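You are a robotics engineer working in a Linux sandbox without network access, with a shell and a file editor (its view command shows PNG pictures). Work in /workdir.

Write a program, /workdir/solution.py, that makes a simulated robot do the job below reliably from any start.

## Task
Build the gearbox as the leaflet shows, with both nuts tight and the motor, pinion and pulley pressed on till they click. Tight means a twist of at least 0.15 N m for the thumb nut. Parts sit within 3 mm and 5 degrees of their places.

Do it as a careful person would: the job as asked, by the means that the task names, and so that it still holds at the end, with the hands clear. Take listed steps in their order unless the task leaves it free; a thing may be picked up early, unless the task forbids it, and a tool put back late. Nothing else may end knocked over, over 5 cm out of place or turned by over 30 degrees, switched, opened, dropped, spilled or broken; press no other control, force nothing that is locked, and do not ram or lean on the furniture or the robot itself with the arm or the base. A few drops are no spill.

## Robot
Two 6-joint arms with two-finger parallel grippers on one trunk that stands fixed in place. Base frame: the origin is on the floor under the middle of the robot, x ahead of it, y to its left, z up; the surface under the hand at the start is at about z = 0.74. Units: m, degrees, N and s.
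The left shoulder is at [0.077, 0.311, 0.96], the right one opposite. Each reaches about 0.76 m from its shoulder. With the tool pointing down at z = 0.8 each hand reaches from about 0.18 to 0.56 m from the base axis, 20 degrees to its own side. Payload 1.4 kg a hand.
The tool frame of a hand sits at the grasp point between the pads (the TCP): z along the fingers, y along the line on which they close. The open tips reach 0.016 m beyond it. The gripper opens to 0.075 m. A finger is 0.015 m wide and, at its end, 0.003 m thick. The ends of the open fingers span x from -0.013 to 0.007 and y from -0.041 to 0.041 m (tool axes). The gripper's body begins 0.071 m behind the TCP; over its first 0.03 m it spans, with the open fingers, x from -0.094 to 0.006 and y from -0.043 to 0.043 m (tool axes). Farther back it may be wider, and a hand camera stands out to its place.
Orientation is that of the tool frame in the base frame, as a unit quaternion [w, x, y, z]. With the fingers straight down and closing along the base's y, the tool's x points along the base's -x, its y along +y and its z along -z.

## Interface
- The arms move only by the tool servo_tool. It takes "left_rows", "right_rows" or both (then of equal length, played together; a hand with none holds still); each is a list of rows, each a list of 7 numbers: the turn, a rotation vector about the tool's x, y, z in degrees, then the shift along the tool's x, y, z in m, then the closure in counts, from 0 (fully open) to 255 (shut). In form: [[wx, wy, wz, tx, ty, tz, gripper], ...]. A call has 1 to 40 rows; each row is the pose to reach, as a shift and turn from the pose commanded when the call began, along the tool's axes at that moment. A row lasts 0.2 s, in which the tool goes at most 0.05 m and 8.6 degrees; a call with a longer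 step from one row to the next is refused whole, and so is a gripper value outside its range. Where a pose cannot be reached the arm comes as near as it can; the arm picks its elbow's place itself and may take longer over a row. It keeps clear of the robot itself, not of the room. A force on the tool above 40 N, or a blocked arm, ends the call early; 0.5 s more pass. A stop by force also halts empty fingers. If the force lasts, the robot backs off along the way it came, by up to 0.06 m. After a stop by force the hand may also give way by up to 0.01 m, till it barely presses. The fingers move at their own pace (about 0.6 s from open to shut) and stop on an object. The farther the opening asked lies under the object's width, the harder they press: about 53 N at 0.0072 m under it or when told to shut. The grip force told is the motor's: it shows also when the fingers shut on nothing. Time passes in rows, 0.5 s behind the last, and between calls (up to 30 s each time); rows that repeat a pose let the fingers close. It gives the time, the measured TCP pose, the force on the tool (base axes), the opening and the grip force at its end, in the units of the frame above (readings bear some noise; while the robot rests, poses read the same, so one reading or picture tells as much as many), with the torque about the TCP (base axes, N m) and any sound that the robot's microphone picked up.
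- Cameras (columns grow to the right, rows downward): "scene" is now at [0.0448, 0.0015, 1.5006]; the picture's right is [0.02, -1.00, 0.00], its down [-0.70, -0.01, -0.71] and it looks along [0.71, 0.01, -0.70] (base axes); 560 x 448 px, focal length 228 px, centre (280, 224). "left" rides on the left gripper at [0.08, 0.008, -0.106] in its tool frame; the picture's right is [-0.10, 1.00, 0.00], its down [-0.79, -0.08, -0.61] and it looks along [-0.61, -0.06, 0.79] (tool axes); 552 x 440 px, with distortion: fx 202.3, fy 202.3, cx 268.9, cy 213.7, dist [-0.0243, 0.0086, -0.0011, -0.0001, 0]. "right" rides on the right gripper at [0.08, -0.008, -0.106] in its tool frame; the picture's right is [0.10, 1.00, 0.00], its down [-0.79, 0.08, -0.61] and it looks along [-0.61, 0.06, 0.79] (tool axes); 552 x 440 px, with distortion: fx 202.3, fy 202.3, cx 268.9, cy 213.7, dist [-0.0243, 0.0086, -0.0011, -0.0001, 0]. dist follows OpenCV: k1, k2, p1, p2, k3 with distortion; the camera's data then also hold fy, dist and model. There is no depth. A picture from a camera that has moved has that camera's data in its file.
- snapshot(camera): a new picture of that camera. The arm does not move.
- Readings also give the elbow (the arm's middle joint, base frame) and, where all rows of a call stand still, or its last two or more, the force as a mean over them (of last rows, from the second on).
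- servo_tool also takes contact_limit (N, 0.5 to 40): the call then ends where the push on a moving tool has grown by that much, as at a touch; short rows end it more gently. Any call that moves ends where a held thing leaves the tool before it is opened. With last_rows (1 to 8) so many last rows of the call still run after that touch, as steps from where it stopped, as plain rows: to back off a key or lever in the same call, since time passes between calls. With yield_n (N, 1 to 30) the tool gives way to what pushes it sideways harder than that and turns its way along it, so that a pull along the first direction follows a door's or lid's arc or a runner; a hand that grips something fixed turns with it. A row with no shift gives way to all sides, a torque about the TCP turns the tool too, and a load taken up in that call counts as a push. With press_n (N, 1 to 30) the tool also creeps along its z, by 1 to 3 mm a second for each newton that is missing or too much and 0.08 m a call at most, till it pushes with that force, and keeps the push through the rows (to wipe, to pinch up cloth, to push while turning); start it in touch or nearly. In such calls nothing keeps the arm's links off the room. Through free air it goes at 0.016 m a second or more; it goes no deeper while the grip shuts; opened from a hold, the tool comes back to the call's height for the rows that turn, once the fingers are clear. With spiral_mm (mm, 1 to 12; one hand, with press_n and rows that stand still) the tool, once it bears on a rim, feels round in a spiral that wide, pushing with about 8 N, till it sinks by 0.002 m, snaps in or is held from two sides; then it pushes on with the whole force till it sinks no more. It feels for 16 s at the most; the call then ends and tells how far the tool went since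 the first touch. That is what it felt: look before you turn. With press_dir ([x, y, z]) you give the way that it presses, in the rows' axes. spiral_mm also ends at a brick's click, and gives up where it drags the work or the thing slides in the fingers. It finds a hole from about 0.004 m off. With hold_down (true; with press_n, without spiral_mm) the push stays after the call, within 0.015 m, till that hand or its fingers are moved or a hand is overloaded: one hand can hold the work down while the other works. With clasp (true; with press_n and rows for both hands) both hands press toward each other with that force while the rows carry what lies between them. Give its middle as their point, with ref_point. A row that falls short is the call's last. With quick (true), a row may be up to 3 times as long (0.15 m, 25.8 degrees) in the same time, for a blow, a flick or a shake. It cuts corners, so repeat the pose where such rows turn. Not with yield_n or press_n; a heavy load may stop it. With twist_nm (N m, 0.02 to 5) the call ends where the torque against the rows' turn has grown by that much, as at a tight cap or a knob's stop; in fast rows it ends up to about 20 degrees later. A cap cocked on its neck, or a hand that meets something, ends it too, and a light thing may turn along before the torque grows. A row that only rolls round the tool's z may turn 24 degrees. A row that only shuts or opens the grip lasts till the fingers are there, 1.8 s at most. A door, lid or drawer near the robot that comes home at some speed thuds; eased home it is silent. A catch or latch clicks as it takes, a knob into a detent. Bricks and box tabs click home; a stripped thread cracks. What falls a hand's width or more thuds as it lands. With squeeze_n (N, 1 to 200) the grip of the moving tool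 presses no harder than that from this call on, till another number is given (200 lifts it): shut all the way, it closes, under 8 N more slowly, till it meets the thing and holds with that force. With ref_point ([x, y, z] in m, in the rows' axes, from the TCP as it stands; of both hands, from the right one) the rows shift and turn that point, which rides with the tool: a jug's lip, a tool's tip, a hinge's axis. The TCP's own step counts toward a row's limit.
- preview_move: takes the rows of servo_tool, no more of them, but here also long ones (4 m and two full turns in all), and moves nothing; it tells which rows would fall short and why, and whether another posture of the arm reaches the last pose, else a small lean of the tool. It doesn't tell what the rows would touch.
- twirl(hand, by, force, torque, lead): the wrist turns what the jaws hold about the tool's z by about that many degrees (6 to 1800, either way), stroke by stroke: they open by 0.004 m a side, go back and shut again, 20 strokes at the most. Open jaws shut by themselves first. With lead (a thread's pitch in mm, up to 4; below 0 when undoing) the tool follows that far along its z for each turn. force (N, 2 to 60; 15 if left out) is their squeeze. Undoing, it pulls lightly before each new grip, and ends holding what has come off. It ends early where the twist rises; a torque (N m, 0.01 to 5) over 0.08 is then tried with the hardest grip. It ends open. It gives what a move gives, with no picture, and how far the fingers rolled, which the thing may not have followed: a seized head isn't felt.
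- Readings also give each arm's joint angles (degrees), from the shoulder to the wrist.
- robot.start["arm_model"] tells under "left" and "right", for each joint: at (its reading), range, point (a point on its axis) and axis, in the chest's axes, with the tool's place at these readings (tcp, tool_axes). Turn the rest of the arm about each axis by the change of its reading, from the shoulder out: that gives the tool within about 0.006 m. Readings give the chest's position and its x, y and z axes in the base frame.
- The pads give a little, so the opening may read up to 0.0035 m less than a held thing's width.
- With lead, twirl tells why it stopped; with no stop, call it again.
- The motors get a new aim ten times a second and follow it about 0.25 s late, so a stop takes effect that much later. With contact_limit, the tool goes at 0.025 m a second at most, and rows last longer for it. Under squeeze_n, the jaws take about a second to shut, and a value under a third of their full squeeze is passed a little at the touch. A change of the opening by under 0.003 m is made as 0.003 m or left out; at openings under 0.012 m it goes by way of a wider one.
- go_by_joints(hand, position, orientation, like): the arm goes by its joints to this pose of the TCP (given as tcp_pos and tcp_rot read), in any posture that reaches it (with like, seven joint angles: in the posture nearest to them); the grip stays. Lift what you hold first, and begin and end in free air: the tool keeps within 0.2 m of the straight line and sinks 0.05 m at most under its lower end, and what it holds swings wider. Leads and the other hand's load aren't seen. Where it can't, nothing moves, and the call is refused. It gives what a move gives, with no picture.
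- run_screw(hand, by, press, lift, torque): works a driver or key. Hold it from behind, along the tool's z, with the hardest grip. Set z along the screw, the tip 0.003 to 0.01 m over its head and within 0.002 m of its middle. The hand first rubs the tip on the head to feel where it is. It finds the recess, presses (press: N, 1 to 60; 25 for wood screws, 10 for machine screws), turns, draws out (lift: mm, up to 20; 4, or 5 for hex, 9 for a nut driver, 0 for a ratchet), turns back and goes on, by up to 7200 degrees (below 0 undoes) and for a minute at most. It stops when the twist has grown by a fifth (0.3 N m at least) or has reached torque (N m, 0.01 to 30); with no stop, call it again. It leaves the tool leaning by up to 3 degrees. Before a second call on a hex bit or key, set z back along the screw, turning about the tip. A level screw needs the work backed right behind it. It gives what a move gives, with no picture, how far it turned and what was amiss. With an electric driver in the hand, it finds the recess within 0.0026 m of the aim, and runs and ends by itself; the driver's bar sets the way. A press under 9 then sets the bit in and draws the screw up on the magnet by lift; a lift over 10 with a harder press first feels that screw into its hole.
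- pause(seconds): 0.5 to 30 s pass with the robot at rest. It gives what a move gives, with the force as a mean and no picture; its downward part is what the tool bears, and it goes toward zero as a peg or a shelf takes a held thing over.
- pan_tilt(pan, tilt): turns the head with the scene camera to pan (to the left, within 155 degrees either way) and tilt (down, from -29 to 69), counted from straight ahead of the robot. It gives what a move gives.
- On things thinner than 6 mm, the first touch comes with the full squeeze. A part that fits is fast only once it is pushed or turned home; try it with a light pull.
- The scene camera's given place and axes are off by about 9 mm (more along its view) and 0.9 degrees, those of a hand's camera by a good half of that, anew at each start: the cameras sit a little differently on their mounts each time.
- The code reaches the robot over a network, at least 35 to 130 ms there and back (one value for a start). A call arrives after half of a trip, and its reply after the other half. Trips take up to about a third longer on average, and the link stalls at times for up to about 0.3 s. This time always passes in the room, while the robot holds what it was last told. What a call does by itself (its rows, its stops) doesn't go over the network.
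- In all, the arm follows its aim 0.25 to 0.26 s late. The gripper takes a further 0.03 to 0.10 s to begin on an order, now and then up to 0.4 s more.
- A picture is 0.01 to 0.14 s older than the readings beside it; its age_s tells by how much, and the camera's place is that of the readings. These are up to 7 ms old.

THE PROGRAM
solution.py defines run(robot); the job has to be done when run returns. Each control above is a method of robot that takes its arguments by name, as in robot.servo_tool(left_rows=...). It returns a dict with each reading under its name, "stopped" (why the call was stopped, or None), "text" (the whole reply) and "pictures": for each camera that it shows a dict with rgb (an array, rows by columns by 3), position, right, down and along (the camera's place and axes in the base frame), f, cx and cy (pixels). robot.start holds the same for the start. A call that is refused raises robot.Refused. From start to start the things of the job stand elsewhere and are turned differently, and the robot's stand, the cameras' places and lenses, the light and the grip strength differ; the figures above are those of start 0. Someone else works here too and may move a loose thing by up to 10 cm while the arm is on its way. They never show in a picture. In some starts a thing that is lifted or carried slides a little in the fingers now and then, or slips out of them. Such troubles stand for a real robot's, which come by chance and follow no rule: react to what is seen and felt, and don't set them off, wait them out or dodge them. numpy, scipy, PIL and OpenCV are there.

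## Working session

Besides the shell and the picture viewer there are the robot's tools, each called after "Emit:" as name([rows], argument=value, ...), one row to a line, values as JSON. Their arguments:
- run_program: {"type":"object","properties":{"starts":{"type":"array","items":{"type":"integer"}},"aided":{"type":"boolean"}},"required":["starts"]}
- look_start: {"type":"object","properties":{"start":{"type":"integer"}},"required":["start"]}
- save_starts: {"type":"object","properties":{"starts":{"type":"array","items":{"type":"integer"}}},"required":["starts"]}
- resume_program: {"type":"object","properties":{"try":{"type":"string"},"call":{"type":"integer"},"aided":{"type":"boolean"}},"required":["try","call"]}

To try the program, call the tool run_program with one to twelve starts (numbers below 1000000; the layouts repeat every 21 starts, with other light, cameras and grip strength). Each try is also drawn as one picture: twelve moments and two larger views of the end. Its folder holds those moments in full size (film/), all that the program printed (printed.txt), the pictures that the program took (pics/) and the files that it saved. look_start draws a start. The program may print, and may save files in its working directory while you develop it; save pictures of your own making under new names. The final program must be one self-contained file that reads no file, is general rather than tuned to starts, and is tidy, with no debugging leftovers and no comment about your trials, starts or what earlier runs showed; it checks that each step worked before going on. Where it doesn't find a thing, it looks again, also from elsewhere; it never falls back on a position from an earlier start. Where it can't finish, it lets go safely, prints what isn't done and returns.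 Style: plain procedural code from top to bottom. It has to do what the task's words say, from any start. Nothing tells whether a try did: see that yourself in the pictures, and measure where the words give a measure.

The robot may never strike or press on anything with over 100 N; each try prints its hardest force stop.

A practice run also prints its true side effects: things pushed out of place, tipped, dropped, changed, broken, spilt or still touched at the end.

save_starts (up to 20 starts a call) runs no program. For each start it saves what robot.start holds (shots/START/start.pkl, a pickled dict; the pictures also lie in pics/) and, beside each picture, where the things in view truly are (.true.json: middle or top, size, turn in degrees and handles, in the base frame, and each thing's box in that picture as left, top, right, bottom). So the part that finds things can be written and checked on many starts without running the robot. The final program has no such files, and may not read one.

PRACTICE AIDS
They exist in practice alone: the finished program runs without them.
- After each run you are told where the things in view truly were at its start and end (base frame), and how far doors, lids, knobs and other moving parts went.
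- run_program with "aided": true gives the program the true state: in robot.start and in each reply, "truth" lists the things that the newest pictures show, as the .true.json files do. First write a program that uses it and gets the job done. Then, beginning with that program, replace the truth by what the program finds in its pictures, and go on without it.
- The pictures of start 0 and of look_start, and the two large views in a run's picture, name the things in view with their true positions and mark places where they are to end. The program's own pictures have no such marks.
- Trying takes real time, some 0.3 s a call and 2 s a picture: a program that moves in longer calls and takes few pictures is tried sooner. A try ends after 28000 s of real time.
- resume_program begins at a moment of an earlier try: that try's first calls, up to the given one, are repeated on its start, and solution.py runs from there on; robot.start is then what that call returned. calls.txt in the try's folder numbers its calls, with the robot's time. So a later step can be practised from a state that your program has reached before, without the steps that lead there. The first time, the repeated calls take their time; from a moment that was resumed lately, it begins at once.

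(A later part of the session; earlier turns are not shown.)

```bash
cd /workdir; cat dev/z4.py; cat /tmp/r8.py /tmp/r11.py /tmp/r6.py; cat dev/st.py dev/snap.py
```

```text
def run(robot):
    robot=_Spy(robot);set_up(robot);survey(undisturbed=True);add_pegs();name='bridge'
    hand=fetch(name,plan_grip(name));lift(hand,name);confirm(name,ROLLED,hand);note_held(hand,name,[agreement([v],name) for v in job["views"][-1:]])
    travel(hand,tool_over(hand,name,71));go_and_watch(OTHER[hand])
    for _ in range(2):
        check_hold(hand,name)
        settle(hand,tool_over(hand,name,68),tool_over(hand,name,74),0.9,2,3)
    check_hold(hand,name)
import sys;sys.path.insert(0,'/workdir/dev')
from st import *
import off
off.note=lambda *a:0
def show(tag):
    B=where('bridge');print(tag,truth('bridge'),'roll %.1f pitch %.1f yaw %.1f'%(*lean_of('bridge'),heading_of(B)),'sig',np.sqrt(np.diag(belief['covariance'])[frames['bridge']['slot']])*np.repeat([1,57.3],3))
BAR=spread((4,0.3,4),(4,4,4))
for d0,k in ((((0,0),),10),((((3,0,3),3),),10),((((3,0,3),3),),4),((((3,0,3),3),),2)):
    print(d0,k)
    load('018_start35','confirm',12)
    doubt('bridge',spread(*d0[0]))
    confirm('bridge',BAR,'right');show('lift')
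    for i in (14,21,24,28,35,38,42,49,54):
        job['i']=i
        doubt('bridge',BAR/k);confirm('bridge',BAR,'right','left');show(' hold %d'%i)
import sys,glob,pickle,numpy as np
for d in sorted(glob.glob('/workdir/runs/%s_*'%sys.argv[1])):
    L=[];f=open(d+'/log.pkl','rb')
    while True:
        try:L.append(pickle.load(f))
        except EOFError:break
    out=[];on=0
    for i,(n,k,r,_) in enumerate(L):
        T=[t for t in r.get('truth',[]) if t['name']=='bridge bar']
        if n=='servo_tool' and T and (on or T[0]['yaw']!=-90) and on<3:
            on+=1;h='left' if 'left_rows' in k else 'right'
            out.append('%s t%s y%s g%.1f'%((np.array(T[0]['centre'])*1000-(550,25,765)).round().astype(int).tolist(),T[0]['tilt'],T[0]['yaw'],r[h+'_finger_gap']*1000))
    print(d[-11:],' | '.join(out))
import sys;sys.path.insert(0,'/workdir/dev')
from st import *
for run in sys.argv[1:]:
    ST=pickle.load(open(f'/workdir/runs/{run}/states.pkl','rb'))[0]
    ss=[s for s in ST if s[0]=='fit_part' and s[2]==('bridge',)]
    if not ss: continue
    load(run,'fit_part',ss[0][1])
    for dx in (0,-20,-45):
        if dx: frames['bridge']['local']=pose((100+dx,2.5,10 if dx>-15 else 0))
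        t=time.time();p=plan_grip('bridge') or plan_rescue('bridge')
        if p: g=p['grip'];print(run,dx,p['hand'],'head %.0f lean %.0f'%(heading_of(g),np.degrees(np.arcsin(g[2,1]))),carried(g,TIP),'ease %.0f'%ease(p['hand'],standing('bridge')@g),'%.1f s'%(time.time()-t))
# loads a kept state into the current src
import os;os.environ.setdefault('SRC','a-i')
from off import *
import off
exec(open('/workdir/dev/common.py').read().split('def note_status')[0])
off.truth=truth;off.lean_of=lean_of;off.note=lambda *a:print('  ',*a);off.note_misses=lambda *a:0
_C={}
def load(run,kind,index):
    if run not in _C: _C.clear();_C[run]=pickle.load(open(f'/workdir/runs/{run}/states.pkl','rb'))+(read_log(run),)
    ST,PIC,L=_C[run]
    n,i,a,fr,cov,ar,pa=next(s for s in ST if s[0]==kind and s[1]>=index)
    frames.clear();frames.update({x:dict(y,solids=list(y['solids'])) for x,y in fr.items()});belief['covariance']=cov.copy()
    for h in HANDS:
        if len(frames[h]['errors'])==12:
            e=frames[h]['slot'].stop;c=belief['covariance'];c=np.insert(np.insert(c,[e]*3,0,0),[e]*3,0,1);belief['covariance']=c
            for f in frames.values():
                if 'slot' in f and f['slot'].start>=e: f['slot']=slice(f['slot'].start+3,f['slot'].stop+3)
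            frames[h].update(slot=slice(e-12,e+3),errors=np.r_[frames[h]['errors'],0,0,0])
    import copy;arms.clear();arms.update(copy.deepcopy(ar))
    for k in PARTS: PARTS[k].update(tried=pa[k]['tried'],fast=pa[k]['fast'])
    job['reply']=L[i-1][2];job['i']=i
    def tp(c):
        j=next(j for j in range(job['i'],len(L)) if L[j][0]=='snapshot' and L[j][1]['camera']==c);r=L[j][2];job['i']=j+1
        for h in HANDS: read_arm(h,next(L[m][2] for m in range(j,-1,-1) if L[m][0]!='snapshot'))
        job['truth']=r.get('truth',[])
        return dict(r['pictures'][c],rgb=np.array(Image.open(PIC[j]).convert('RGB')))
    off.take_picture=tp;off.call=lambda *a,**k:0
    return i,a
# snap.py RUN : replays a run's own solution.py on its log and keeps the state at the start of some functions
import sys,glob,pickle,os,copy,numpy as np
from PIL import Image
d=glob.glob(f'/workdir/runs/{sys.argv[1]}')[0]
L=[];f=open(d+'/log.pkl','rb')
while True:
    try:L.append(pickle.load(f))
    except EOFError:break
os.makedirs('/tmp/rp'+sys.argv[1],exist_ok=True);os.chdir('/tmp/rp'+sys.argv[1])
G={'__name__':'x'};exec(compile(open(d+'/solution.py').read(),'sol','exec'),G)
files={c:sorted(glob.glob(f'{d}/pics/*_{c}.png'),key=lambda f:int(os.path.basename(f).split('_')[0]))[1:] for c in('left','right','scene')}
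files={c:sorted(glob.glob(f'{d}/pics/*_{c}.png'),key=lambda f:int(os.path.basename(f).split('_')[0]))[-sum(c in x[2].get('pictures',{}) for x in L[1:]):] for c in files} if 'def restore' in open(d+'/solution.py').read() else files
PIC={};ST=[]
class R:
    class Refused(Exception):pass
    start=L[0][2];i=0
    def __getattr__(s,n):
        def f(**k):
            R.i+=1;assert R.i<R.stop;m,kk,r,_=L[R.i];assert m==n,(R.i,m,n)
            r=dict(r);r.pop('wall',0)
            for c in list(r.get('pictures',{})):
                PIC[R.i]=files[c].pop(0);r['pictures']=dict(r['pictures']);r['pictures'][c]=dict(r['pictures'][c],rgb=np.array(Image.open(PIC[R.i]).convert('RGB')))
            return r
        return f
def wrap(n):
    g=G[n]
    def w(*a,**k):
        fr={x:dict(y,solids=list(y['solids'])) for x,y in G['frames'].items()}
        ST.append((n,R.i+1,a if n!='inspect' else a[:1],fr,G['belief']['covariance'].astype(np.float64).copy(),copy.deepcopy(G['arms']),copy.deepcopy(G['PARTS'])))
        return g(*a,**k)
    G[n]=w
for n in('fit_part','put_down','inspect','travel','survey','look','confirm'): wrap(n)
R.stop=int(sys.argv[2]) if len(sys.argv)>2 else 10**9
try:G['run'](R())
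except BaseException as e:print(repr(e))
pickle.dump((ST,PIC),open(d+'/states.pkl','wb'));print(sys.argv[1],len(ST),R.i,len(L))
```

```bash
cd /workdir; cat src/c_vision.py
```

```text
# ---------------------------------------------------------------- pictures

# log(red / green), log(blue / green) and log(brightness / the board's) of each stuff: on
# upright faces, which mirror the green board, on top faces, and the spread of both.
COLOURS = {
    "room": ((0.08, -0.17, 0.2), (0.08, -0.17, 0.2), (0.08, 0.13, 0.5)),
    "finger": ((0.02, -0.17, -1.05), (0.02, -0.17, -1.05), (0.08, 0.12, 0.35)),
    "board": ((0.3, -0.41, -0.6), (-0.34, -0.44, 0.0), (0.11, 0.13, 0.25)),
    "label": ((0.02, -0.16, 0.25), (0.02, -0.16, 0.25), (0.08, 0.13, 0.6)),
    "wood": ((0.15, -0.45, -0.3), (0.15, -0.35, 0.3), (0.09, 0.15, 0.4)),
    "metal": ((-0.1, -0.2, -0.1), (0.02, -0.04, 0.33), (0.07, 0.08, 0.22)),
    "steel": ((-0.05, -0.17, -0.1), (0.0, -0.05, 0.3), (0.1, 0.14, 0.5)),
    "mirror": ((-0.28, -0.45, -0.4), (0.0, -0.03, 0.5), (0.17, 0.18, 0.3)),
    "chrome": ((-0.1, -0.2, -0.1), (0.02, -0.04, 0.1), (0.08, 0.09, 0.6)),
    "hole": ((-0.1, -0.2, -0.4), (-0.1, -0.2, -0.4), (0.25, 0.25, 0.6)),
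    "terminal": ((-0.4, -0.25, -0.7), (-0.4, -0.25, -0.7), (0.3, 0.15, 0.6)),
    "black": ((-0.15, -0.25, -1.35), (0.02, -0.04, -0.5), (0.12, 0.12, 0.33)),
    "grey": ((-0.12, -0.16, -0.45), (-0.03, -0.05, 0.2), (0.07, 0.08, 0.22)),
    "white": ((-0.04, -0.16, 0.0), (0.0, -0.02, 0.6), (0.05, 0.08, 0.25)),
    "brass": ((-0.03, -1.15, -0.6), (0.18, -0.9, -0.15), (0.13, 0.33, 0.28)),
    "yellow": ((0.2, -1.2, -0.4), (0.11, -1.2, 0.3), (0.08, 0.24, 0.3)),
    "orange": ((0.62, -0.8, -0.8), (0.5, -0.66, 0.1), (0.16, 0.16, 0.3)),
    "red": ((1.15, -0.23, -0.7), (1.02, -0.1, -0.28), (0.27, 0.11, 0.3)),
    "blue": ((-0.43, 0.43, -0.55), (-0.43, 0.47, -0.05), (0.14, 0.13, 0.3)),
    "teal": ((-0.72, -0.41, -0.84), (-0.8, -0.37, -0.25), (0.17, 0.09, 0.35)),
}


def tints(light):
    """The measures of COLOURS, from linear light."""
    levels = 255 * np.maximum(light, 0) ** 0.45 + 12
    red, green, blue = np.moveaxis(np.log(levels), -1, 0)
    return np.stack([red - green, blue - green, np.log(levels.mean(-1))], -1)


def likeness(tint, stuff, top):
    mean, sigma = COLOURS[stuff][top], COLOURS[stuff][2]
    return 1 / (1 + (np.square((tint - mean) / sigma).sum(-1) / 8) ** 2)


def make_view(camera, picture):
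    light = cv2.GaussianBlur((picture["rgb"] / 255).astype(np.float32) ** 2.2, (0, 0), 0.6)
    tint = tints(light)
    green = (tint[..., 0] < -0.13) & (tint[..., 1] < -0.2) & (tint[..., 0] - tint[..., 1] > -0.15)
    tint[..., 2] -= np.median(tint[green, 2]) if green.any() else 0
    return dict(frame=camera + " camera", light=light, tint=tint, green=green,
                focal=np.array([picture["f"], picture.get("fy", picture["f"])]),
                centre=np.array([picture["cx"], picture["cy"]]),
                lens=np.array(picture.get("dist", np.zeros(5)), float))


def distorted(view, flat):
    k1, k2, p1, p2, k3 = view["lens"]
    x, y = flat[..., 0], flat[..., 1]
    r2 = np.minimum(x * x + y * y, 4)
    k = 1 + r2 * (k1 + r2 * (k2 + r2 * k3))
    return np.stack([x * k + 2 * p1 * x * y + p2 * (r2 + 2 * x * x),
                     y * k + 2 * p2 * x * y + p1 * (r2 + 2 * y * y)], -1)


def project(view, eye, points):
    seen = (points - eye[:3, 3]) @ eye[:3, :3]
    flat = seen[..., :2] / np.maximum(seen[..., 2:], 1)
    return distorted(view, flat) * view["focal"] + view["centre"]


def rays(view, eye, pixels):
    flat = goal = (pixels - view["centre"]) / view["focal"]
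    for _ in range(4):
        flat = flat + goal - distorted(view, flat)
    return unit(np.c_[flat, np.ones(len(flat))] @ eye[:3, :3].T)


def in_picture(view, pixels, margin=6):
    size = np.array(view["green"].shape[::-1])
    return ((pixels > margin) & (pixels < size - 1 - margin)).all(-1)


def scenery(left_out=()):
    """All solids, each with its frame's name and pose."""
    return [(name, place, shape) for name, frame in frames.items()
            if frame["solids"] and name not in left_out
            for place in [where(name)] for shape in frame["solids"]]


def obstacles(*left_out):
    """The solids on the bench, the board first, without the hands and what they hold."""
    held = [name for name, frame in frames.items() if frame["parent"] in HANDS]
    return scenery((*HANDS, *held, *left_out))


def cast(origin, directions, solids, swell=0.0):
    """Distance, solid number and face normal of each ray's first hit."""
    depth, hit = np.full(len(directions), np.inf), np.full(len(directions), -1)
    normal = np.zeros_like(directions)
    for number, (_, place, shape) in enumerate(solids):
        offset = carried(place, shape["middle"]) - origin
        outside = offset @ offset - (shape["radius"] + 4) ** 2
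        near = np.flatnonzero(directions @ offset > (np.sqrt(outside) if outside > 0 else -np.inf))
        if not len(near) or (shape["stuff"] == "lens" and outside < 0):
            continue
        normals = shape["planes"][:, :3] @ place[:3, :3].T
        margin = 2.5 if shape["stuff"] == "hand" else swell
        height = normals @ (origin - place[:3, 3]) + shape["planes"][:, 3] - margin
        slope = directions[near] @ normals.T + 1e-12
        entries = np.where(slope < 0, -height / slope, -np.inf)
        entry = entries.max(1)
        leave = np.where(slope > 0, -height / slope, np.inf).min(1)
        first = (0 < entry) & (entry < np.minimum(leave, depth[near]))
        depth[near[first]], hit[near[first]] = entry[first], number
        normal[near[first]] = normals[entries[first].argmax(1)]
    return depth, hit, normal


def subset(table, kept):
    return {key: column[kept] for key, column in table.items()}


def outline_points(shape, eye, focal):
    """Points, directions and stretch numbers along the edges that a solid shows to the eye."""
    planes, lines = shape["planes"], shape["lines"]
    front = planes[:, :3] @ eye + planes[:, 3] > 0
    sharp = (planes[lines[:, 2], :3] * planes[lines[:, 3], :3]).sum(1) < 0.6
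    one, two = front[lines[:, 2]], front[lines[:, 3]]
    lines = lines[(one != two) | (one & sharp & (shape["stuff"] != "finger"))]
    starts = shape["corners"][lines[:, 0]]
    spans = shape["corners"][lines[:, 1]] - starts
    step = min(np.linalg.norm(eye - shape["middle"]), 300) / focal * (2 + shape["radius"] / 100)
    ends = np.cumsum(np.r_[0, np.linalg.norm(spans, axis=1)])
    marks = np.arange(step / 2, ends[-1], step)
    line = np.searchsorted(ends, marks) - 1
    share = (marks - ends[line]) / (ends[line + 1] - ends[line])
    x, y, _ = ((starts + spans / 2 - shape["middle"]) / shape["half"]).T
    stretch = 4 * lines[:, 4] + 2 * (x + 0.9 * y > 0) + (y > 0.9 * x)
    return starts[line] + share[:, None] * spans[line], unit(spans)[line], stretch[line]


def expected_edges(view, solids):
    """The edge points that should show in the picture, with what lies on either side."""
    eye, pieces = where(view["frame"]), []
    for number, (_, place, shape) in enumerate(solids):
        local, along, stretch = outline_points(shape, carried(inverse(place), eye[:3, 3]),
                                               view["focal"][0])
        pieces.append((local, carried(place, local), along @ place[:3, :3].T,
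                       np.full(len(local), number), 12 * number + stretch))
    edges = dict(zip(("local", "point", "along", "solid", "stretch"),
                     map(np.concatenate, zip(*pieces))))
    edges["pixel"] = project(view, eye, edges["point"])
    sight = edges["point"] - eye[:3, 3]
    edges = subset(edges, in_picture(view, edges["pixel"]) & (sight @ eye[:3, 2] > 20))
    sight = edges["point"] - eye[:3, 3]
    depth = cast(eye[:3, 3], unit(sight), solids, -0.2)[0]
    edges = subset(edges, depth > np.linalg.norm(sight, axis=1) - 0.4)
    along = unit(project(view, eye, edges["point"] + 0.1 * edges["along"]) - edges["pixel"])
    edges["across"] = along[:, ::-1] * (1, -1)
    beside = [edges["pixel"] + s * edges["across"] for s in (-0.7, 0.7, -2.2, 2.2)]
    _, hit, normal = cast(eye[:3, 3], rays(view, eye, np.vstack(beside)), solids)
    stuff = np.array([shape["stuff"] for _, _, shape in solids] + ["room"])[hit].reshape(4, -1)
    normal = normal.reshape(4, -1, 3)
    edges["stuff"], edges["top"] = stuff[:2].T, normal[:2, :, 2].T > 0.7
    edges["clean"] = (stuff[:2] == stuff[2:]).all(0)
    edges["frame"] = np.array([list(frames).index(name) for name, _, _ in solids])[edges["solid"]]
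    rough = np.array([shape["rough"] for _, _, shape in solids])[edges["solid"]]
    edges["rough"] = np.hypot(rough, 60 / np.linalg.norm(edges["point"] - eye[:3, 3], axis=1))
    dark = np.isin(stuff[:2], ("black", "finger")).all(0)
    marked = (stuff[0] != stuff[1]) | ((normal[0] * normal[1]).sum(1) < 0.6)
    return subset(edges, marked & ~dark & ~np.isin(stuff, ("hand", "lens")).any(0))


def sampled(image, pixels):
    pixels = pixels.astype(np.float32)
    return cv2.remap(image, pixels[..., 0], pixels[..., 1], cv2.INTER_CUBIC,
                     borderMode=cv2.BORDER_REPLICATE)


def find_edges(view, edges, reach):
    """For each expected point, the offsets of the three likeliest edges across it."""
    widest = int(reach.max() + 3)
    offsets = np.arange(-widest, widest + 0.1, 0.5)
    across = edges["across"]
    line = edges["pixel"][:, None] + offsets[:, None] * across[:, None]
    aside = 0.8 * across[:, None, ::-1] * (1, -1)
    profile = (sampled(view["light"], line + aside) + sampled(view["light"], line - aside)) / 2
    slope = np.linalg.norm(profile[:, 2:] - profile[:, :-2], axis=2)
    before, peak, after = slope[:, 2:-4], slope[:, 3:-3], slope[:, 4:-2]
    offsets = offsets[4:-4]
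    score = peak * 115 / (np.abs(profile[:, 4:-4]).mean(2) + 0.01) ** 0.55
    score *= (peak > before) & (peak >= after) & (np.abs(offsets) <= reach[:, None])
    colours = np.array([[COLOURS[stuff] for stuff in pair] for pair in edges["stuff"]])
    means = np.where(edges["top"][..., None], colours[:, :, 1], colours[:, :, 0])
    sigma = np.linalg.norm(np.hypot(colours[:, :, 2], np.ptp(colours[:, :, :2], axis=2) / 2), axis=1)
    contrast = (means[:, 1] - means[:, 0]) / sigma
    strength = np.square(contrast).sum(1, keepdims=True)
    tint = tints(profile)
    shown = ((tint[:, 8:] - tint[:, :-8]) * (contrast / sigma)[:, None]).sum(2) / (strength + 1e-6)
    score *= np.where(strength > 4, np.clip((shown - 0.08) / 0.3, 0, 1), 1)
    best = np.argsort(-score, axis=1)[:, :3]
    found = offsets + 0.25 * (before - after) / np.minimum(before - 2 * peak + after, -1e-9)
    found, score = np.take_along_axis(found, best, 1), np.take_along_axis(score, best, 1)
    return np.where((score > 0.3 * score[:, :1]) & (score > 4), found, 1e3)


def edge_slopes(view, edges):
    """Where the edge points now fall, across their edges, and how that hangs on the state."""
    eye, eye_twists = located(view["frame"])
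    moved = np.zeros(len(edges["frame"]))
    slopes = np.zeros((len(moved), len(belief["covariance"])))
    for number in np.unique(edges["frame"]):
        own = edges["frame"] == number
        place, twists = located(list(frames)[number])
        points, across = carried(place, edges["local"][own]), edges["across"][own]
        moved[own] = ((project(view, eye, points) - edges["pixel"][own]) * across).sum(1)
        seen = (points - eye[:3, 3]) @ eye[:3, :3]
        pull = across * view["focal"] / seen[:, 2:]
        pull = np.c_[pull, -(pull * seen[:, :2]).sum(1) / seen[:, 2]] @ eye[:3, :3].T
        slopes[own] = np.c_[pull, np.cross(points, pull)] @ (twists - eye_twists)
    return moved, slopes


def fit(view, first_step=None, earlier=False):
    """Corrects the filter by a picture, and notes its edge points with their misses in pixels."""
    prior = posterior = belief["covariance"]
    change = np.zeros(len(prior)) if first_step is None else first_step
    nudge(change)
    for widest in (8, 5, 3, 1.7, 1, 0.5):
        edges = expected_edges(view, scenery(ARM_FRAMES) + view["hands"] if earlier else scenery())
        if not len(edges["frame"]):
            miss = np.zeros(0)
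            break
        slopes = edge_slopes(view, edges)[1]
        sigma = np.sqrt(((slopes @ prior) * slopes).sum(1) + 0.25)
        if sigma.max() < 0.7 * widest:
            continue
        sigma = np.minimum(sigma, widest)
        found = find_edges(view, edges, 2.5 * sigma + 1.7)
        scale = sigma * edges["rough"]
        trust = np.where(edges["clean"], 1, 0.25) * weights_of(edges) / scale ** 2
        trust[(sigma > 2.5) & ~np.isin(edges["stuff"], ("board", "finger")).any(1)] *= 0.2
        for slack in (2, 1.5, 1, 1, 1):
            moved, slopes = edge_slopes(view, edges)
            misses = moved[:, None] - found
            miss = misses[np.arange(len(misses)), np.abs(misses).argmin(1)]
            weight = trust / (1 + (miss / (scale * slack)) ** 2) ** 2
            information = slopes.T @ (slopes * weight[:, None])
            posterior = np.linalg.solve(np.eye(len(prior)) + prior @ information, prior)
            step = posterior @ (information @ change - slopes.T @ (weight * miss)) - change
            nudge(step)
            change = change + step
    belief["covariance"] = (posterior + posterior.T) / 2
    view.update(eye=where(view["frame"]), edges=dict(edges, miss=miss / edges["rough"]))


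def weights_of(edges):
    """Points along one stretch of an edge share their errors, and so count for less."""
    _, stretch, count = np.unique(edges["stretch"], return_inverse=True, return_counts=True)
    return 1 / (1 + count[stretch] / 10)


def edges_of(view, *names):
    numbers = [list(frames).index(name) for name in names]
    return subset(view["edges"], np.isin(view["edges"]["frame"], numbers))


def agreement(views, *names):
    """The share of some frames' edge points that the pictures bear out, and their number."""
    tables = [edges_of(view, *names) for view in views]
    borne = sum(weights_of(edges) @ (np.abs(edges["miss"]) < 0.7) for edges in tables)
    total = sum(weights_of(edges).sum() for edges in tables)
    return borne / max(total, 1e-6), sum(len(edges["miss"]) for edges in tables)


def likeliest_step(views, name, sigmas):
    """Of many changes of a part's pose, the one under which most of its edges show."""
    draws = np.random.default_rng(0).normal(size=(4000, 6)) * np.linspace(0, 1.3, 4000)[:, None]
    slot, shown, weights = frames[name]["slot"], [], []
    for view in views:
        edges = edges_of(view, name)
        if len(edges["miss"]):
            moved, slopes = edge_slopes(view, edges)
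            moved = moved + (draws * sigmas) @ slopes[:, slot].T
            found = find_edges(view, edges, np.minimum(2.5 * moved.std(0) + 3, 40))
            misses = np.abs(moved[..., None] - found).min(2)
            shown.append(1 / (1 + (misses / 1.5 / edges["rough"]) ** 2))
            weights.append(weights_of(edges))
    support = np.average(np.hstack(shown), 1, np.hstack(weights))
    return step_of(name, sigmas * draws[np.argmax(support - 0.01 * np.square(draws) @ (sigmas > 0))])


def best_shift(image, template):
    """By how many pixels a template fits best off the middle of an image."""
    fits = cv2.matchTemplate(image.astype(np.float32), template.astype(np.float32), cv2.TM_CCOEFF_NORMED)
    return np.array(cv2.minMaxLoc(fits)[3]) - np.array(fits.shape[::-1]) // 2


def board_mark(view):
    """A point of the board, and the pixel at which the green of the picture puts it."""
    eye, green, solids = where(view["frame"]), view["green"][::4, ::4], scenery()
    pixels = np.argwhere(np.ones_like(green))[:, ::-1] * 4.0
    sight = rays(view, eye, pixels)
    depth, hit, _ = cast(eye[:3, 3], sight, solids)
    expected = np.flatnonzero(hit == 0) if (hit == 0).any() else np.zeros(1, int)
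    spot = expected[np.argmin(np.square(pixels[expected] - pixels[expected].mean(0)).sum(1))]
    shift = 4 * best_shift(green, (hit == 0).reshape(green.shape)[10:-10, 10:-10])
    return "board", eye[:3, 3] + min(depth[spot], 500) * sight[spot], pixels[spot] + shift


def finger_mark(view, name):
    """A fingertip, and the pixel at which the dark wedge in the picture puts it."""
    eye, place = where(view["frame"]), where(name)
    pixel = project(view, eye, carried(place, TIP))
    window = np.argwhere(np.ones((41, 41)))[:, ::-1] + pixel.round() - 20
    hit = cast(eye[:3, 3], rays(view, eye, window), [(name, place, shape) for shape in finger(name[1])])[1]
    dark = -np.minimum(view["tint"][..., 2], -0.3)
    around = cv2.getRectSubPix(dark.astype(np.float32), (101, 101), tuple(pixel.round()))
    return name, TIP, pixel + best_shift(around, (hit >= 0).reshape(41, 41))


def coarse_step(view, fingers):
    """The change of state that lays the board and the fingers roughly over their pictures."""
    names, points, pixels = zip(board_mark(view), *(finger_mark(view, name) for name in fingers))
    marks = dict(frame=np.repeat([list(frames).index(name) for name in names], 2),
                 local=np.repeat(points, 2, 0), pixel=np.repeat(pixels, 2, 0),
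                 across=np.tile(np.eye(2), (len(names), 1)))
    moved, slopes = edge_slopes(view, marks)
    gain = belief["covariance"] @ slopes.T
    return -gain @ np.linalg.solve(slopes @ gain + np.eye(len(moved)), moved)
```

```bash
cd /workdir; cat src/a_shapes.py | sed -n 1,253p
```

```text
"""Builds the gearbox of the leaflet.

Lengths are in millimetres. The bench frame sits on the middle of the green board, x away
from the robot, y to its left, z up. One Kalman filter holds the poses of the board, the
plate, the parts and the cameras, and the errors of the joints; every picture corrects it by
fitting the edges of the known shapes.
"""
from contextlib import suppress
from itertools import product

import cv2
import numpy as np
from scipy.spatial import ConvexHull
from scipy.spatial.distance import cdist
from scipy.spatial.transform import Rotation

HANDS = ("left", "right")
SIDE = {"left": 1, "right": -1}
OTHER = {"left": "right", "right": "left"}
ARM_FRAMES = [*HANDS, *((hand, side) for hand in HANDS for side in (-1, 1))]
UP = np.array([0.0, 0.0, 1.0])


# ---------------------------------------------------------------- poses and shapes

def turn(vector):
    return cv2.Rodrigues(np.asarray(vector, float))[0]


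def turn_vector(rotation):
    return Rotation.from_matrix(rotation[:3, :3]).as_rotvec()


def pose(place=(0, 0, 0), rotation=np.eye(3)):
    matrix = np.eye(4)
    matrix[:3, :3], matrix[:3, 3] = rotation, place
    return matrix


def yawed(degrees):
    return pose(rotation=turn(UP * np.radians(degrees)))


def yawed_about(point, degrees):
    return pose(point) @ yawed(degrees) @ pose(-point)


def heading_of(place):
    return np.degrees(np.arctan2(-place[0, 1], place[1, 1]))


def tipping_of(place):
    return np.degrees(np.arccos(np.clip(place[2, 2], -1, 1)))


def inverse(matrix):
    return pose(-matrix[:3, 3] @ matrix[:3, :3], matrix[:3, :3].T)


def difference(place, other):
    return np.r_[place[:3, 3] - other[:3, 3], turn_vector(place @ inverse(other))]


def carried(matrix, points):
    return np.asarray(points, float) @ matrix[:3, :3].T + matrix[:3, 3]


def cross_matrix(vector):
    x, y, z = vector
    return np.array([[0, -z, y], [z, 0, -x], [-y, x, 0]])


def unit(vectors):
    return vectors / (np.linalg.norm(vectors, axis=-1, keepdims=True) + 1e-12)


def solid(corners, stuff, edges="tbs", rough=1.0):
    """A convex solid; edges names those that pictures show well: top, bottom, sides."""
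    corners = np.array(corners, float)
    hull = ConvexHull(corners)
    planes, face = np.unique(hull.equations.round(5), axis=0, return_inverse=True)
    low, high = corners.min(0), corners.max(0)
    lines, ribs = [], []
    for i, (triangle, neighbours) in enumerate(zip(hull.simplices, hull.neighbors)):
        for k, j in enumerate(neighbours):
            a, b = triangle[k - 1], triangle[k - 2]
            heights = corners[[a, b], 2]
            kind = "t" if heights.min() == high[2] else "b" if heights.max() == low[2] else "s"
            if face[i] < face[j]:
                ribs.append(corners[[a, b]])
                if kind in edges:
                    lines.append((a, b, face[i], face[j], "tbs".index(kind)))
    middle = (low + high) / 2
    radius = np.linalg.norm(corners - middle, axis=1).max()
    step = max(1.5, radius / 12)
    ribs = np.vstack([np.linspace(a, b, int(np.linalg.norm(b - a) / step) + 2) for a, b in ribs])
    ribs = ribs[np.unique((ribs / step).round(), axis=0, return_index=True)[1]]
    return dict(corners=corners, ribs=ribs, planes=planes, lines=np.array(lines, int).reshape(-1, 5),
                stuff=stuff, rough=rough, middle=middle, half=(high - low) / 2, radius=radius)


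def prism(outline, low, high, *looks):
    return solid([(x, y, z) for x, y in outline for z in (low, high)], *looks)


def box(x, y, half_x, half_y, *rest):
    return prism([(x + i * half_x, y + j * half_y) for i in (-1, 1) for j in (-1, 1)], *rest)


def circle(radius, count=24):
    angles = (np.arange(count) + 0.5) * 2 * np.pi / count
    return radius * np.c_[np.cos(angles), np.sin(angles)]


def rod(y, radius, *rest):
    return prism(circle(radius * 1.006) + (0, y), *rest)


def double_gear(radius, stuff):
    return [rod(0, radius, 9, 14, stuff, "tbs", 1.6), rod(0, 6.6, 0, 9, stuff, "bs", 1.6)]


# The lowest corner and the middle of a pad, in tool axes.
TIP = np.array([6.7, 0, 16])
PAD = np.array([1.2, 0, 11])


def finger(side):
    """Tip and root of a finger in tool axes, with the pad at y = 0."""
    tip = [(6.7, 0, 16), (6.7, 2.85, 16), (-4.3, 0, 16), (-4.3, 2.6, 16)]
    waist = [(6.9, 0, -6), (6.9, 6.6, -6), (-24.5, 0, -6), (-24.5, 6.6, -6)]
    root = [(7, 0, -66), (7, 22, -47), (7, 22, -66), (-51, 0, -35), (-51, 9, -35),
            (-94, 0, -51), (-94, 10, -51), (-94, 0, -66), (-94, 10, -66)]
    return [solid(np.multiply(tip + waist, (1, side, 1)), "finger", "ts"),
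            solid(np.multiply(waist + root, (1, side, 1)), "hand", "")]


def palm(side):
    camera = pose((80, 8 * side, -106), turn((0, -0.66, 0)))
    return [box(-44, 0, 50, 52, -101, -62, "hand", ""),
            prism(circle(34, 12) + (-43, 0), -215, -101, "hand", ""),
            solid(carried(camera, box(0, 0, 15, 15, -28, 0, "")["corners"]), "lens", ""),
            box(35, 4 * side, 45, 10, -128, -106, "lens", "")]


def board():
    solids = [box(0, 0, 145, 300, -25, 0, "board", "t"),
              prism(circle(4.1) + (-35, 165), 0, 8, "wood", ""),
              box(-132, 231, 7.5, 57, 0, 0.2, "label", "")]
    for i in (-1, 1):
        solids.append(box(100, 2.5 + i * 60, 14.75, 3, 0, 10, "wood"))
        for j in (-1, 1):
            solids.append(box(-5 + i * 39.5, 2.5 + j * 104.5, 3.4, 10.9, 0, 6, "wood"))
            solids.append(box(-5 + i * 28.6, 2.5 + j * 111.9, 7.5, 3.4, 0, 6, "wood"))
    return solids


PILLAR, POCKET, AXLE_1, AXLE_2, AXLE_3, AXLE_4 = 92.5, 62.5, 38.5, 12.5, -15.5, -45.5


def plate():
    return [box(0, 0, 34.7, 107.1, 0, 8, "metal", "t"),
            box(0, POCKET, 10.4, 12.9, 8, 21, "black"),
            box(27.3, POCKET, 3.1, 7.9, 8, 16, "terminal"),
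            rod(PILLAR, 3, 8, 64, "steel", "s"), rod(-PILLAR, 3, 8, 64, "steel", "s"),
            rod(AXLE_1, 2, 8, 42, "steel", "s"), rod(AXLE_2, 2, 8, 34, "steel", "s"),
            rod(AXLE_3, 2, 11, 26, "steel", "s"), rod(AXLE_4, 2, 12, 33, "steel", "s"),
            rod(AXLE_3, 5.9, 8, 11, "brass"), rod(AXLE_4, 5.9, 8, 12, "brass")]


def part_shapes():
    """Each part stands upright on its own origin."""
    can = np.clip(circle(10, 32), (-10, -7.5), (10, 7.5))
    sleeve = [rod(0, 7, 0, 40, "black")]
    nut = [rod(0, 11.8, 4, 14, "black"), rod(0, 7.5, 0, 4, "black", "bs")]
    holes = [rod(y, radius, 4.9, 5.05, "hole", "t")
             for y, radius in ((PILLAR, 3.6), (-PILLAR, 3.6), (AXLE_4, 6))]
    return {
        "motor": [prism(can, 0, 23.5, "mirror", "bs"), prism(can, 23.5, 24, "chrome", "t"),
                  rod(0, 1, 24, 34, "steel", "s")],
        "pinion": [rod(0, 6.6, 0, 10, "orange", "tbs", 1.6)],
        "long spacer": [rod(0, 6, 0, 19, "brass")],
        "short spacer": [rod(0, 6, 0, 11, "grey")],
        "red gear": [rod(0, 24.5, 0, 5, "red", "tbs", 1.6), rod(0, 5.4, 5, 41, "red", "ts"),
                     rod(0, 3, 41, 50, "red", "ts")],
        "blue gear": double_gear(22.5, "blue"),
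        "yellow gear": double_gear(20.3, "yellow"),
        "white gear": double_gear(18.3, "white"),
        "first sleeve": sleeve,
        "second sleeve": sleeve,
        "bridge": [box(0, 0, 11, 104.4, 0, 5, "metal", "t"), *holes],
        "first nut": nut,
        "second nut": nut,
        "pulley": [rod(0, 17.8, 9, 12, "teal", "t"), rod(0, 15, 3, 9, "teal", ""),
                   rod(0, 17.8, 0, 3, "teal", "b")],
    }


SHAPES = part_shapes()

# width: between the pads; low: the fingertips' height on the part; y, seat: its place on the
# plate; entry: the height at which it meets its pin. The order is the leaflet's.
PARTS = {
    "motor": dict(width=15, low=16, y=POCKET, seat=8, entry=21),
    "pinion": dict(width=12.5, low=2.5, y=POCKET, seat=35, entry=42),
    "long spacer": dict(width=12, low=9, y=AXLE_1, seat=8, entry=44),
    "short spacer": dict(width=12, low=3, y=AXLE_2, seat=8, entry=36),
    "red gear": dict(width=11, low=25, y=AXLE_4, seat=12, entry=35),
    "blue gear": dict(width=45, low=6.5, y=AXLE_3, seat=11, entry=28),
    "yellow gear": dict(width=41, low=6.5, y=AXLE_2, seat=19, entry=36),
    "white gear": dict(width=37, low=6.5, y=AXLE_1, seat=27, entry=44),
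    "first sleeve": dict(width=14, low=24, y=PILLAR, seat=8, entry=64),
    "second sleeve": dict(width=14, low=24, y=-PILLAR, seat=8, entry=64),
    "bridge": dict(width=22, low=-4, y=0, seat=48, entry=64),
    "first nut": dict(width=24, low=5, y=PILLAR, seat=53, entry=64),
    "second nut": dict(width=24, low=5, y=-PILLAR, seat=53, entry=64),
    "pulley": dict(width=36, low=2, y=AXLE_4, seat=54, entry=62),
}
PRESSED = ("motor", "pinion", "pulley")
NUTS = ("first nut", "second nut")
PITCH = 1.0

# The degrees by which each part may lie tipped over, and the parts whose two ends are alike.
RESTS = dict.fromkeys(PARTS, (0, 90))
RESTS.update({"red gear": (0, 115.5), "blue gear": (0, 30, 90, 180), "yellow gear": (0, 33, 90, 180),
              "white gear": (0, 38, 90, 180), "bridge": (0,),
              "first nut": (0, 90, 180), "second nut": (0, 90, 180)})
EITHER_WAY = ("pinion", "long spacer", "short spacer", "first sleeve", "second sleeve", "pulley")


def corners_of(name):
    return np.vstack([shape["corners"] for shape in SHAPES[name]])


def height_of(name):
    return corners_of(name)[:, 2].max()


def middle_of(name, place):
    return carried(place, (0, 0, height_of(name) / 2))


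def steady_angle(name):
    """The tipping from which a part is sure to fall back on its foot."""
    corners, shapes = corners_of(name), SHAPES[name]
    centre = np.average([s["middle"][2] for s in shapes], weights=[s["half"].prod() for s in shapes])
    return 0.6 * np.degrees(np.arctan2(corners[corners[:, 2] == 0, 1].max(), centre))


def resting(name, rotation):
    """A part's pose when it is turned so, with its middle over the origin and touching the ground."""
    x, y, _ = middle_of(name, pose(rotation=rotation))
    return pose((-x, -y, -(corners_of(name) @ rotation[2]).min()), rotation)
```

```bash
cd /workdir; cat src/b_state.py | sed -n 1,254p; ls runs/021_start52 runs/021_start52/pics | head -60
```

```text
# ---------------------------------------------------------------- arms

JOINTS = [0, 1, 3, 4, 5, 6]
ELBOW, STRETCHED = 2, np.radians(16)
arms = {}


def set_up_arm(hand, start):
    model = start["arm_model"][hand]
    u, _, vt = np.linalg.svd(np.array(model["tool_axes"]).T)
    chest = np.array(start["chest position"])
    arms[hand] = dict(axes=unit(np.array(model["axis"], float)[JOINTS]),
                      points=(np.array(model["point"])[JOINTS] + chest) * 1000,
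                      zero=np.radians(model["at"])[JOINTS],
                      limits=np.radians(model["range"])[JOINTS],
                      tool=pose((model["tcp"] + chest) * 1000, u @ vt))
    arms[hand]["limits"][ELBOW, 0] = STRETCHED + 0.02


def chain(hand, angles):
    """The tool's pose, and each joint's axis and point, in the base frame."""
    arm, link, axes, points = arms[hand], np.eye(4), [], []
    for axis, point, angle in zip(arm["axes"], arm["points"], angles - arm["zero"]):
        axes.append(link[:3, :3] @ axis)
        points.append(link[:3, :3] @ point + link[:3, 3])
        rotation = turn(axis * angle)
        link = link @ pose(point - rotation @ point, rotation)
    return link @ arm["tool"], axes, points


def forward(hand, angles):
    """The tool's pose in the base frame, and each joint's twist (shift at the origin, turn)."""
    tool, axes, points = chain(hand, angles)
    return tool, np.vstack([np.cross(points, axes).T, np.transpose(axes)])


def backward(hand, goal, angles):
    """Joint angles near the given ones for a tool pose in the base frame, and the miss."""
    for _ in range(25):
        tool, twists = forward(hand, angles)
        twists[:3] -= cross_matrix(tool[:3, 3]) @ twists[3:]
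        twists[3:] *= 300
        miss = difference(goal, tool) * np.repeat([1, 300], 3)
        if np.abs(miss).max() < 0.005:
            break
        normal, pull = twists.T @ twists + np.eye(6), twists.T @ miss
        if angles[ELBOW] + np.linalg.solve(normal, pull)[ELBOW] < STRETCHED:
            normal[ELBOW], pull[ELBOW] = np.eye(6)[ELBOW], STRETCHED - angles[ELBOW]
        step = np.linalg.solve(normal, pull)
        angles = angles + step / max(1, np.abs(step).max() / 0.4)
    return angles, np.linalg.norm(miss)


# ---------------------------------------------------------------- the filter

frames = {}
belief = dict(covariance=np.zeros((0, 0)))

# What hangs on an arm's posture: errors of its six joints, and a shift of its tool.
SAG = np.r_[np.radians([0.15] * 6), [0.5] * 3]


def spread(shift, degrees):
    return np.r_[np.broadcast_to(shift, 3), np.radians(np.broadcast_to(degrees, 3))]


def new_slot(sigmas):
    old = belief["covariance"]
    belief["covariance"] = np.diag(np.r_[np.zeros(len(old)), np.square(sigmas)])
    belief["covariance"][:len(old), :len(old)] = old
    return slice(len(old), len(old) + len(sigmas))


def set_frame(name, parent, local, sigmas, solids=None):
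    """Adds a frame, or starts its estimate afresh."""
    frame = frames.setdefault(name, dict(solids=[]))
    if "slot" not in frame:
        frame["slot"] = new_slot(sigmas)
    frame.update(parent=parent, local=local, solids=frame["solids"] if solids is None else solids)
    belief["covariance"][frame["slot"]] = 0
    belief["covariance"][:, frame["slot"]] = 0
    doubt(name, sigmas)


def doubt(name, sigmas):
    slot = frames[name]["slot"]
    belief["covariance"][slot, slot] += np.diag(np.square(sigmas))


def set_up_hand(hand, start):
    set_up_arm(hand, start)
    slot = new_slot(np.r_[np.radians([2] * 6), SAG])
    frames[hand] = dict(parent="base", slot=slot, errors=np.zeros(15), solids=palm(SIDE[hand]))
    for side in (-1, 1):
        frames[hand, side] = dict(parent=hand, solids=finger(side))
    read_arm(hand, start)
    mount = inverse(read_pose(hand, start)) @ camera_pose(start["pictures"][hand])
    set_up_camera(hand, hand, mount, 1)


def set_up_camera(camera, parent, mount, looseness):
    """A camera's place is least certain along its view."""
    set_frame(camera + " camera", parent, mount, looseness * spread(3.3, 0.4))
    slot, depth = frames[camera + " camera"]["slot"], np.r_[7 * looseness * mount[:3, 2], 0, 0, 0]
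    belief["covariance"][slot, slot] += np.outer(depth, depth)


def read_pose(hand, reply):
    rotation = Rotation.from_quat(np.roll(reply[hand + "_tcp_rot"], -1)).as_matrix()
    return pose(np.array(reply[hand + "_tcp_pos"]) * 1000, rotation)


def camera_pose(picture):
    u, _, vt = np.linalg.svd(np.array([picture[k] for k in ("right", "down", "along")]).T)
    return pose(np.array(picture["position"]) * 1000, u @ vt)


def read_arm(hand, reply):
    """Takes in a reading. The errors that hang on the posture fade as it changes."""
    arm, frame = arms[hand], frames[hand]
    rough = np.radians(reply[hand + "_joint angles"])[JOINTS]
    angles = backward(hand, read_pose(hand, reply), rough)[0]
    kept = np.exp(-np.linalg.norm(angles - arm.get("angles", angles)) / 0.6)
    slot = slice(frame["slot"].start + 6, frame["slot"].stop)
    covariance = belief["covariance"]
    covariance[slot] *= kept
    covariance[:, slot] *= kept
    covariance[slot, slot] += np.diag(SAG ** 2) * (1 - kept ** 2)
    frame["errors"] = frame["errors"] * np.repeat([1, kept], [6, 9])
    arm.update(angles=angles, gap=reply[hand + "_finger_gap"] * 1000)
    for side in (-1, 1):
        frames[hand, side]["local"] = pose((0, side * arm["gap"] / 2, 0))


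def joint_errors(hand):
    return frames[hand]["errors"][:6] + frames[hand]["errors"][6:12]


def tool_shift(hand):
    return frames[hand]["errors"][12:]


def located(name):
    """A frame's pose on the bench, and how it twists with the filter's state."""
    if name is None:
        return np.eye(4), np.zeros((6, len(belief["covariance"])))
    frame = frames[name]
    parent, twists = located(frame["parent"])
    if name in HANDS:
        local, own = forward(name, arms[name]["angles"] + joint_errors(name))
        local = pose(tool_shift(name)) @ local
        twists[:, frame["slot"]] = own_twists(parent, parent) @ np.c_[own, own, np.eye(6, 3)]
    else:
        local = frame["local"]
        if "slot" in frame:
            twists[:, frame["slot"]] = own_twists(parent, parent @ local)
    return parent @ local, twists


def own_twists(parent, child):
    twists = np.kron(np.eye(2), parent[:3, :3])
    twists[:3, 3:] = cross_matrix(child[:3, 3]) @ parent[:3, :3]
    return twists


def where(name, seen_from=None):
    return inverse(located(seen_from)[0]) @ located(name)[0]


def step_of(name, own):
    """The change of the filter's state that moves one frame alone."""
    change = np.zeros(len(belief["covariance"]))
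    change[frames[name]["slot"]] = own
    return change


def nudge(change):
    for name, frame in frames.items():
        if name in HANDS:
            frame["errors"] = frame["errors"] + change[frame["slot"]]
        elif "slot" in frame:
            step, local = change[frame["slot"]], frame["local"]
            frame["local"] = pose(local[:3, 3] + step[:3], turn(step[3:]) @ local[:3, :3])


def relative(name, other):
    """A frame's pose in another, and how that pose changes with the filter's state."""
    (child, child_twists), (parent, parent_twists) = located(name), located(other)
    slopes = np.linalg.solve(own_twists(parent, child), child_twists - parent_twists)
    return inverse(parent) @ child, slopes


def attach(name, parent):
    local, slopes = relative(name, parent)
    change = np.eye(len(belief["covariance"]))
    change[frames[name]["slot"]] = slopes
    belief["covariance"] = change @ belief["covariance"] @ change.T
    frames[name].update(parent=parent, local=local)


def constrain(name, other, goal, sigmas):
    """Tells the filter that a frame lies at that pose in another, where the sigmas are finite."""
    local, slopes = relative(name, other)
    miss = difference(goal, local)
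    told = np.isfinite(sigmas)
    slopes, covariance = slopes[told], belief["covariance"]
    expected = slopes @ covariance @ slopes.T + np.diag(np.square(sigmas[told]))
    gain = np.linalg.solve(expected, slopes @ covariance).T
    belief["covariance"] = covariance - gain @ expected @ gain.T
    nudge(gain @ miss[told])


def remembered():
    return {name: dict(frame) for name, frame in frames.items()}, belief["covariance"].copy()


def recall(memory):
    frames.clear()
    frames.update({name: dict(frame) for name, frame in memory[0].items()})
    belief["covariance"] = memory[1].copy()


def load_of(hand):
    return [name for name in PARTS if frames[name]["parent"] == hand]


def lose(name):
    frames[name].update(parent=None, solids=[])


def known(name):
    return bool(frames[name]["solids"])


def seat_of(name):
    return where("plate") @ pose((0, PARTS[name]["y"], PARTS[name]["seat"]))


def offset_of(name):
    """How far a part's foot is from its seat."""
    return where(name)[:3, 3] - seat_of(name)[:3, 3]


def tipped_over(name):
    return tipping_of(where(name)) > 20


def standing(name):
    """A part's place, with its turn only if that matters."""
    place = where(name)
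    turned = name in ("bridge", "motor") and not tipped_over(name)
    return pose(place[:3, 3]) @ yawed(heading_of(place) if turned else 0)
runs/021_start52:
calls.txt
dev.txt
film
film.png
log.pkl
pics
printed.txt
solution.py

runs/021_start52/pics:
000_left.json
000_left.png
000_right.json
000_right.png
000_scene.json
000_scene.png
004_scene.json
004_scene.png
009_left.json
009_left.png
011_right.json
011_right.png
014_left.json
014_left.png
016_right.json
016_right.png
020_right.json
020_right.png
021_left.json
021_left.png
024_left.json
024_left.png
```

```bash
cd /workdir; ls runs/*/states.pkl | tr '\n' ' '; python3 /tmp/r11.py 021; grep -h "=====\|^pick\|^gap\|settle" runs/021_start52/dev.txt | head -20; tail -5 runs/021_start52/calls.txt | cut -c1-300
```

```text
runs/015_start26/states.pkl runs/016_start37/states.pkl runs/018_start35/states.pkl /021_start1 [103, -2, 14] t9 y-71.0 g21.0 | [101, -1, 29] t8 y-71.0 g21.0 | [-6, 0, 69] t7 y-89.0 g21.0
021_start12 [99, -1, 13] t2 y-75.0 g21.1 | [95, 1, 25] t1 y-76.0 g21.1 | [-7, 5, 71] t1 y-89.0 g21.1
021_start13 [97, 3, 12] t0 y-88.0 g63.9 | [97, 3, 12] t0 y-88.0 g63.9 | [99, 1, 13] t4 y-70.0 g21.0
021_start15 [97, 3, 12] t0 y-88.0 g64.0 | [97, 3, 12] t0 y-88.0 g64.0 | [97, 3, 12] t0 y-88.0 g64.0
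021_start35 [102, 0, 13] t2 y-69.0 g21.1 | [97, 2, 23] t1 y-69.0 g21.1 | [5, 7, 70] t4 y-92.0 g21.1
021_start37 [99, 3, 12] t0 y-89.0 g64.0 | [100, 0, 13] t3 y-76.0 g21.0 | [95, 2, 26] t2 y-76.0 g21.0
021_start38 [98, 0, 13] t3 y-76.0 g20.9 | [94, 1, 25] t2 y-76.0 g20.9 | [-7, 4, 68] t0 y-90.0 g20.9
/021_start4 [101, 1, 13] t5 y-70.0 g20.8 | [97, 3, 25] t4 y-70.0 g20.8 | [-5, 5, 70] t3 y-89.0 g20.8
021_start52 [111, -2, 17] t73 y-69.0 g3.8
/021_start6 [96, 4, 13] t2 y-104.0 g21.1 | [91, 2, 23] t1 y-104.0 g21.1 | [-6, -1, 67] t0 y-91.0 g21.1
/021_start7 [99, -1, 13] t1 y-75.0 g21.1 | [95, 0, 26] t1 y-75.0 g21.1 | [-5, 3, 69] t1 y-89.0 g21.1
/021_start9 [97, 3, 12] t0 y-88.0 g63.8 | [97, 3, 12] t0 y-88.0 g63.8 | [97, 3, 12] t0 y-88.0 g63.8
[15 23 50] ===== bridge left tilt 50 -70.0 -90 True
[21 49 75]    settle [ 1.26  1.24 -1.27] [ 0.08  0.06 -0.01]
18 46.0 s snapshot
19 48.8 s servo_tool
20 49.0 s snapshot
21 50.1 s servo_tool
22 51.6 s servo_tool
```

```bash
cd /workdir; cat dev/hooks.py dev/common.py | head -120
```

```text
# ---- development logging
import pickle as _pk, time as _tm, traceback as _tb
np.set_printoptions(precision=2,suppress=True,linewidth=220)
_LOG=[];_TXT=open('dev.txt','w',buffering=1)
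_T0=_tm.perf_counter();_W={}
def note(*a): print('[%d %.0f %.0f]'%(len(_LOG),job.get('reply',{}).get('clock',0),_tm.perf_counter()-_T0),*a,file=_TXT)
class _Spy:
    def __init__(s,robot): s.r=robot;s.start=robot.start;s.Refused=robot.Refused;s.f=open('log.pkl','wb');s.add('start',{},robot.start)
    def add(s,n,k,r):
        r=dict(r)
        if n!='start' and 'pictures' in r: r['pictures']={c:{a:b for a,b in p.items() if a!='rgb'} for c,p in r['pictures'].items()}
        _LOG.append(n);_pk.dump((n,k,r,{h:arms[h].get('aim') for h in arms}),s.f);s.f.flush()
        if 'truth' in r: job['truth']=r['truth']
    def __getattr__(s,n):
        def f(**k):
            t=_tm.perf_counter();r=getattr(s.r,n)(**k);t=_tm.perf_counter()-t;_W[n]=_W.get(n,0)+t;s.add(n,k,dict(r,wall=t))
            if r.get('heard'): note('HEARD',r['heard'])
            if r.get('stopped') or 'reach' in r.get('text',''): note('STOP',r.get('stopped'),[l for l in r['text'].split('\n') if 'reach' in l])
            return r
        return f
TRUE={'blue gear':(-85,245,0),'white gear':(-3,245,0),'yellow gear':(79,245,0),'motor':(-95,165,0),'pinion':(-35,165,8),'long spacer':(25,165,0),'short spacer':(85,165,0),'bridge':(100,2.5,10),
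 'first nut':(-95,-170,0),'second nut':(-35,-170,0),'first sleeve':(25,-170,0),'second sleeve':(85,-170,0),'red gear':(-85,-245,0),'pulley':(10,-245,0)}
TN={'blue gear':'blue double gear','white gear':'white double gear','yellow gear':'yellow double gear','motor':'gearbox motor','pinion':'pinion gear','bridge':'bridge bar','first nut':'thumb nut','second nut':'thumb nut','first sleeve':'pillar sleeve','second sleeve':'pillar sleeve','red gear':'red output gear','pulley':'output pulley'}
def truth(name):
    c=carried(where(name),(0,0,height_of(name)/2))
    ts=[(np.array(t['centre'])*1000-(550,25,765),t['tilt'],t['yaw']) for t in job.get('truth',[]) if t['name']==TN.get(name,name)]
    if not ts: return ''
    t=min(ts,key=lambda t:np.linalg.norm(t[0]-c))
    return 'err %s tilt %s yaw %s'%(c-t[0],t[1],t[2])
def lean_of(name): return np.degrees(where(name)[:2,2])
def note_status(tag,h,name):
    r=job['reply'];note('   '+tag,offset_of(name),'F',r[h+'_ft_force'],'M',r[h+'_moment'],'lead',np.degrees(arms[h]['aim']-arms[h]['angles']),'gap %.1f'%arms[h]['gap'],r[h+'_finger_force'])
def note_held(h,name,seen):
    note('   held',np.round(seen,2).tolist(),offset_of(name),'tilt',lean_of(name),'yaw %.1f'%heading_of(where(name)),'in hand',frames[name]['local'][:3,3],'%.1f'%np.degrees(np.arctan2(-frames[name]['local'][0,2],-frames[name]['local'][2,2])),truth(name))
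def note_misses(h,v):
    job["views"]=job.get("views",[])[-1:]+[v]*int(v["sound"])
    bad=[(n,*np.round(agreement([v],n),2).tolist()) for n in PARTS if frames[n]['solids'] and agreement([v],n)[1]>=12 and agreement([v],n)[0]<.35]
    if bad: note('      unseen',h,bad)
def check_survey():
    for n in PARTS:
        ts=[TRUE[m] for m in TRUE if m==n or ('nut' in n and 'nut' in m) or ('sleeve' in n and 'sleeve' in m)]
        e=min(np.linalg.norm(where(n)[:3,3]-t) for t in ts)
        if e>5 or not frames[n]['solids']: note('SURVEY OFF',n,e)
def which_start(robot):
    p=np.array(robot.start['left_tcp_pos']+robot.start['right_tcp_pos'])
    d=np.abs(np.array(STARTS)-p).max(1);return int(d.argmin()) if d.min()<.002 else -1
STARTS=[[0.2649, 0.4615, 0.9813, 0.2963, -0.1529, 1.0037], [0.2627, 0.4589, 1.0257, 0.2643, -0.4631, 0.9826], [0.2643, 0.4625, 0.9799, 0.2629, -0.4659, 0.9803], [0.2638, 0.4624, 0.9794, 0.2624, -0.4654, 0.9837], [0.2626, 0.4612, 0.9801, 0.2928, -0.1595, 0.9818], [0.2647, 0.4627, 1.0117, 0.2638, -0.4642, 1.0111], [0.2644, 0.4621, 0.9793, 0.2602, -0.4634, 0.9796], [0.2623, 0.4608, 0.9791, 0.2627, -0.4664, 0.9795], [0.2637, 0.4619, 0.9798, 0.2631, -0.4657, 0.9807], [0.2639, 0.4624, 0.9799, 0.2627, -0.4655, 0.9789], [0.2635, 0.4616, 0.9805, 0.2623, -0.466, 0.9804], [0.2633, 0.4613, 0.9796, 0.2622, -0.4653, 1.0071], [0.2648, 0.4631, 1.0139, 0.2625, -0.4663, 0.9808], [0.2637, 0.4621, 0.9787, 0.2609, -0.4628, 1.032], [0.262, 0.4596, 1.0054, 0.263, -0.4657, 0.9835], [0.2623, 0.4599, 1.0062, 0.2605, -0.4639, 0.979], [0.2641, 0.4628, 0.9802, 0.2601, -0.4622, 1.011], [0.2642, 0.4622, 0.9801, 0.2626, -0.466, 0.9796], [0.2625, 0.4598, 1.0216, 0.2622, -0.4651, 0.9835], [0.2625, 0.4598, 1.0264, 0.2635, -0.4647, 0.9805]]
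def note_fit(h,deg,share,surprise,fing):
    if deg>.1 or share<.62 or surprise>3.5 or fing: note('      fit',h,deg,'%.2f %.1f'%(share,surprise),np.round(fing,2))
```

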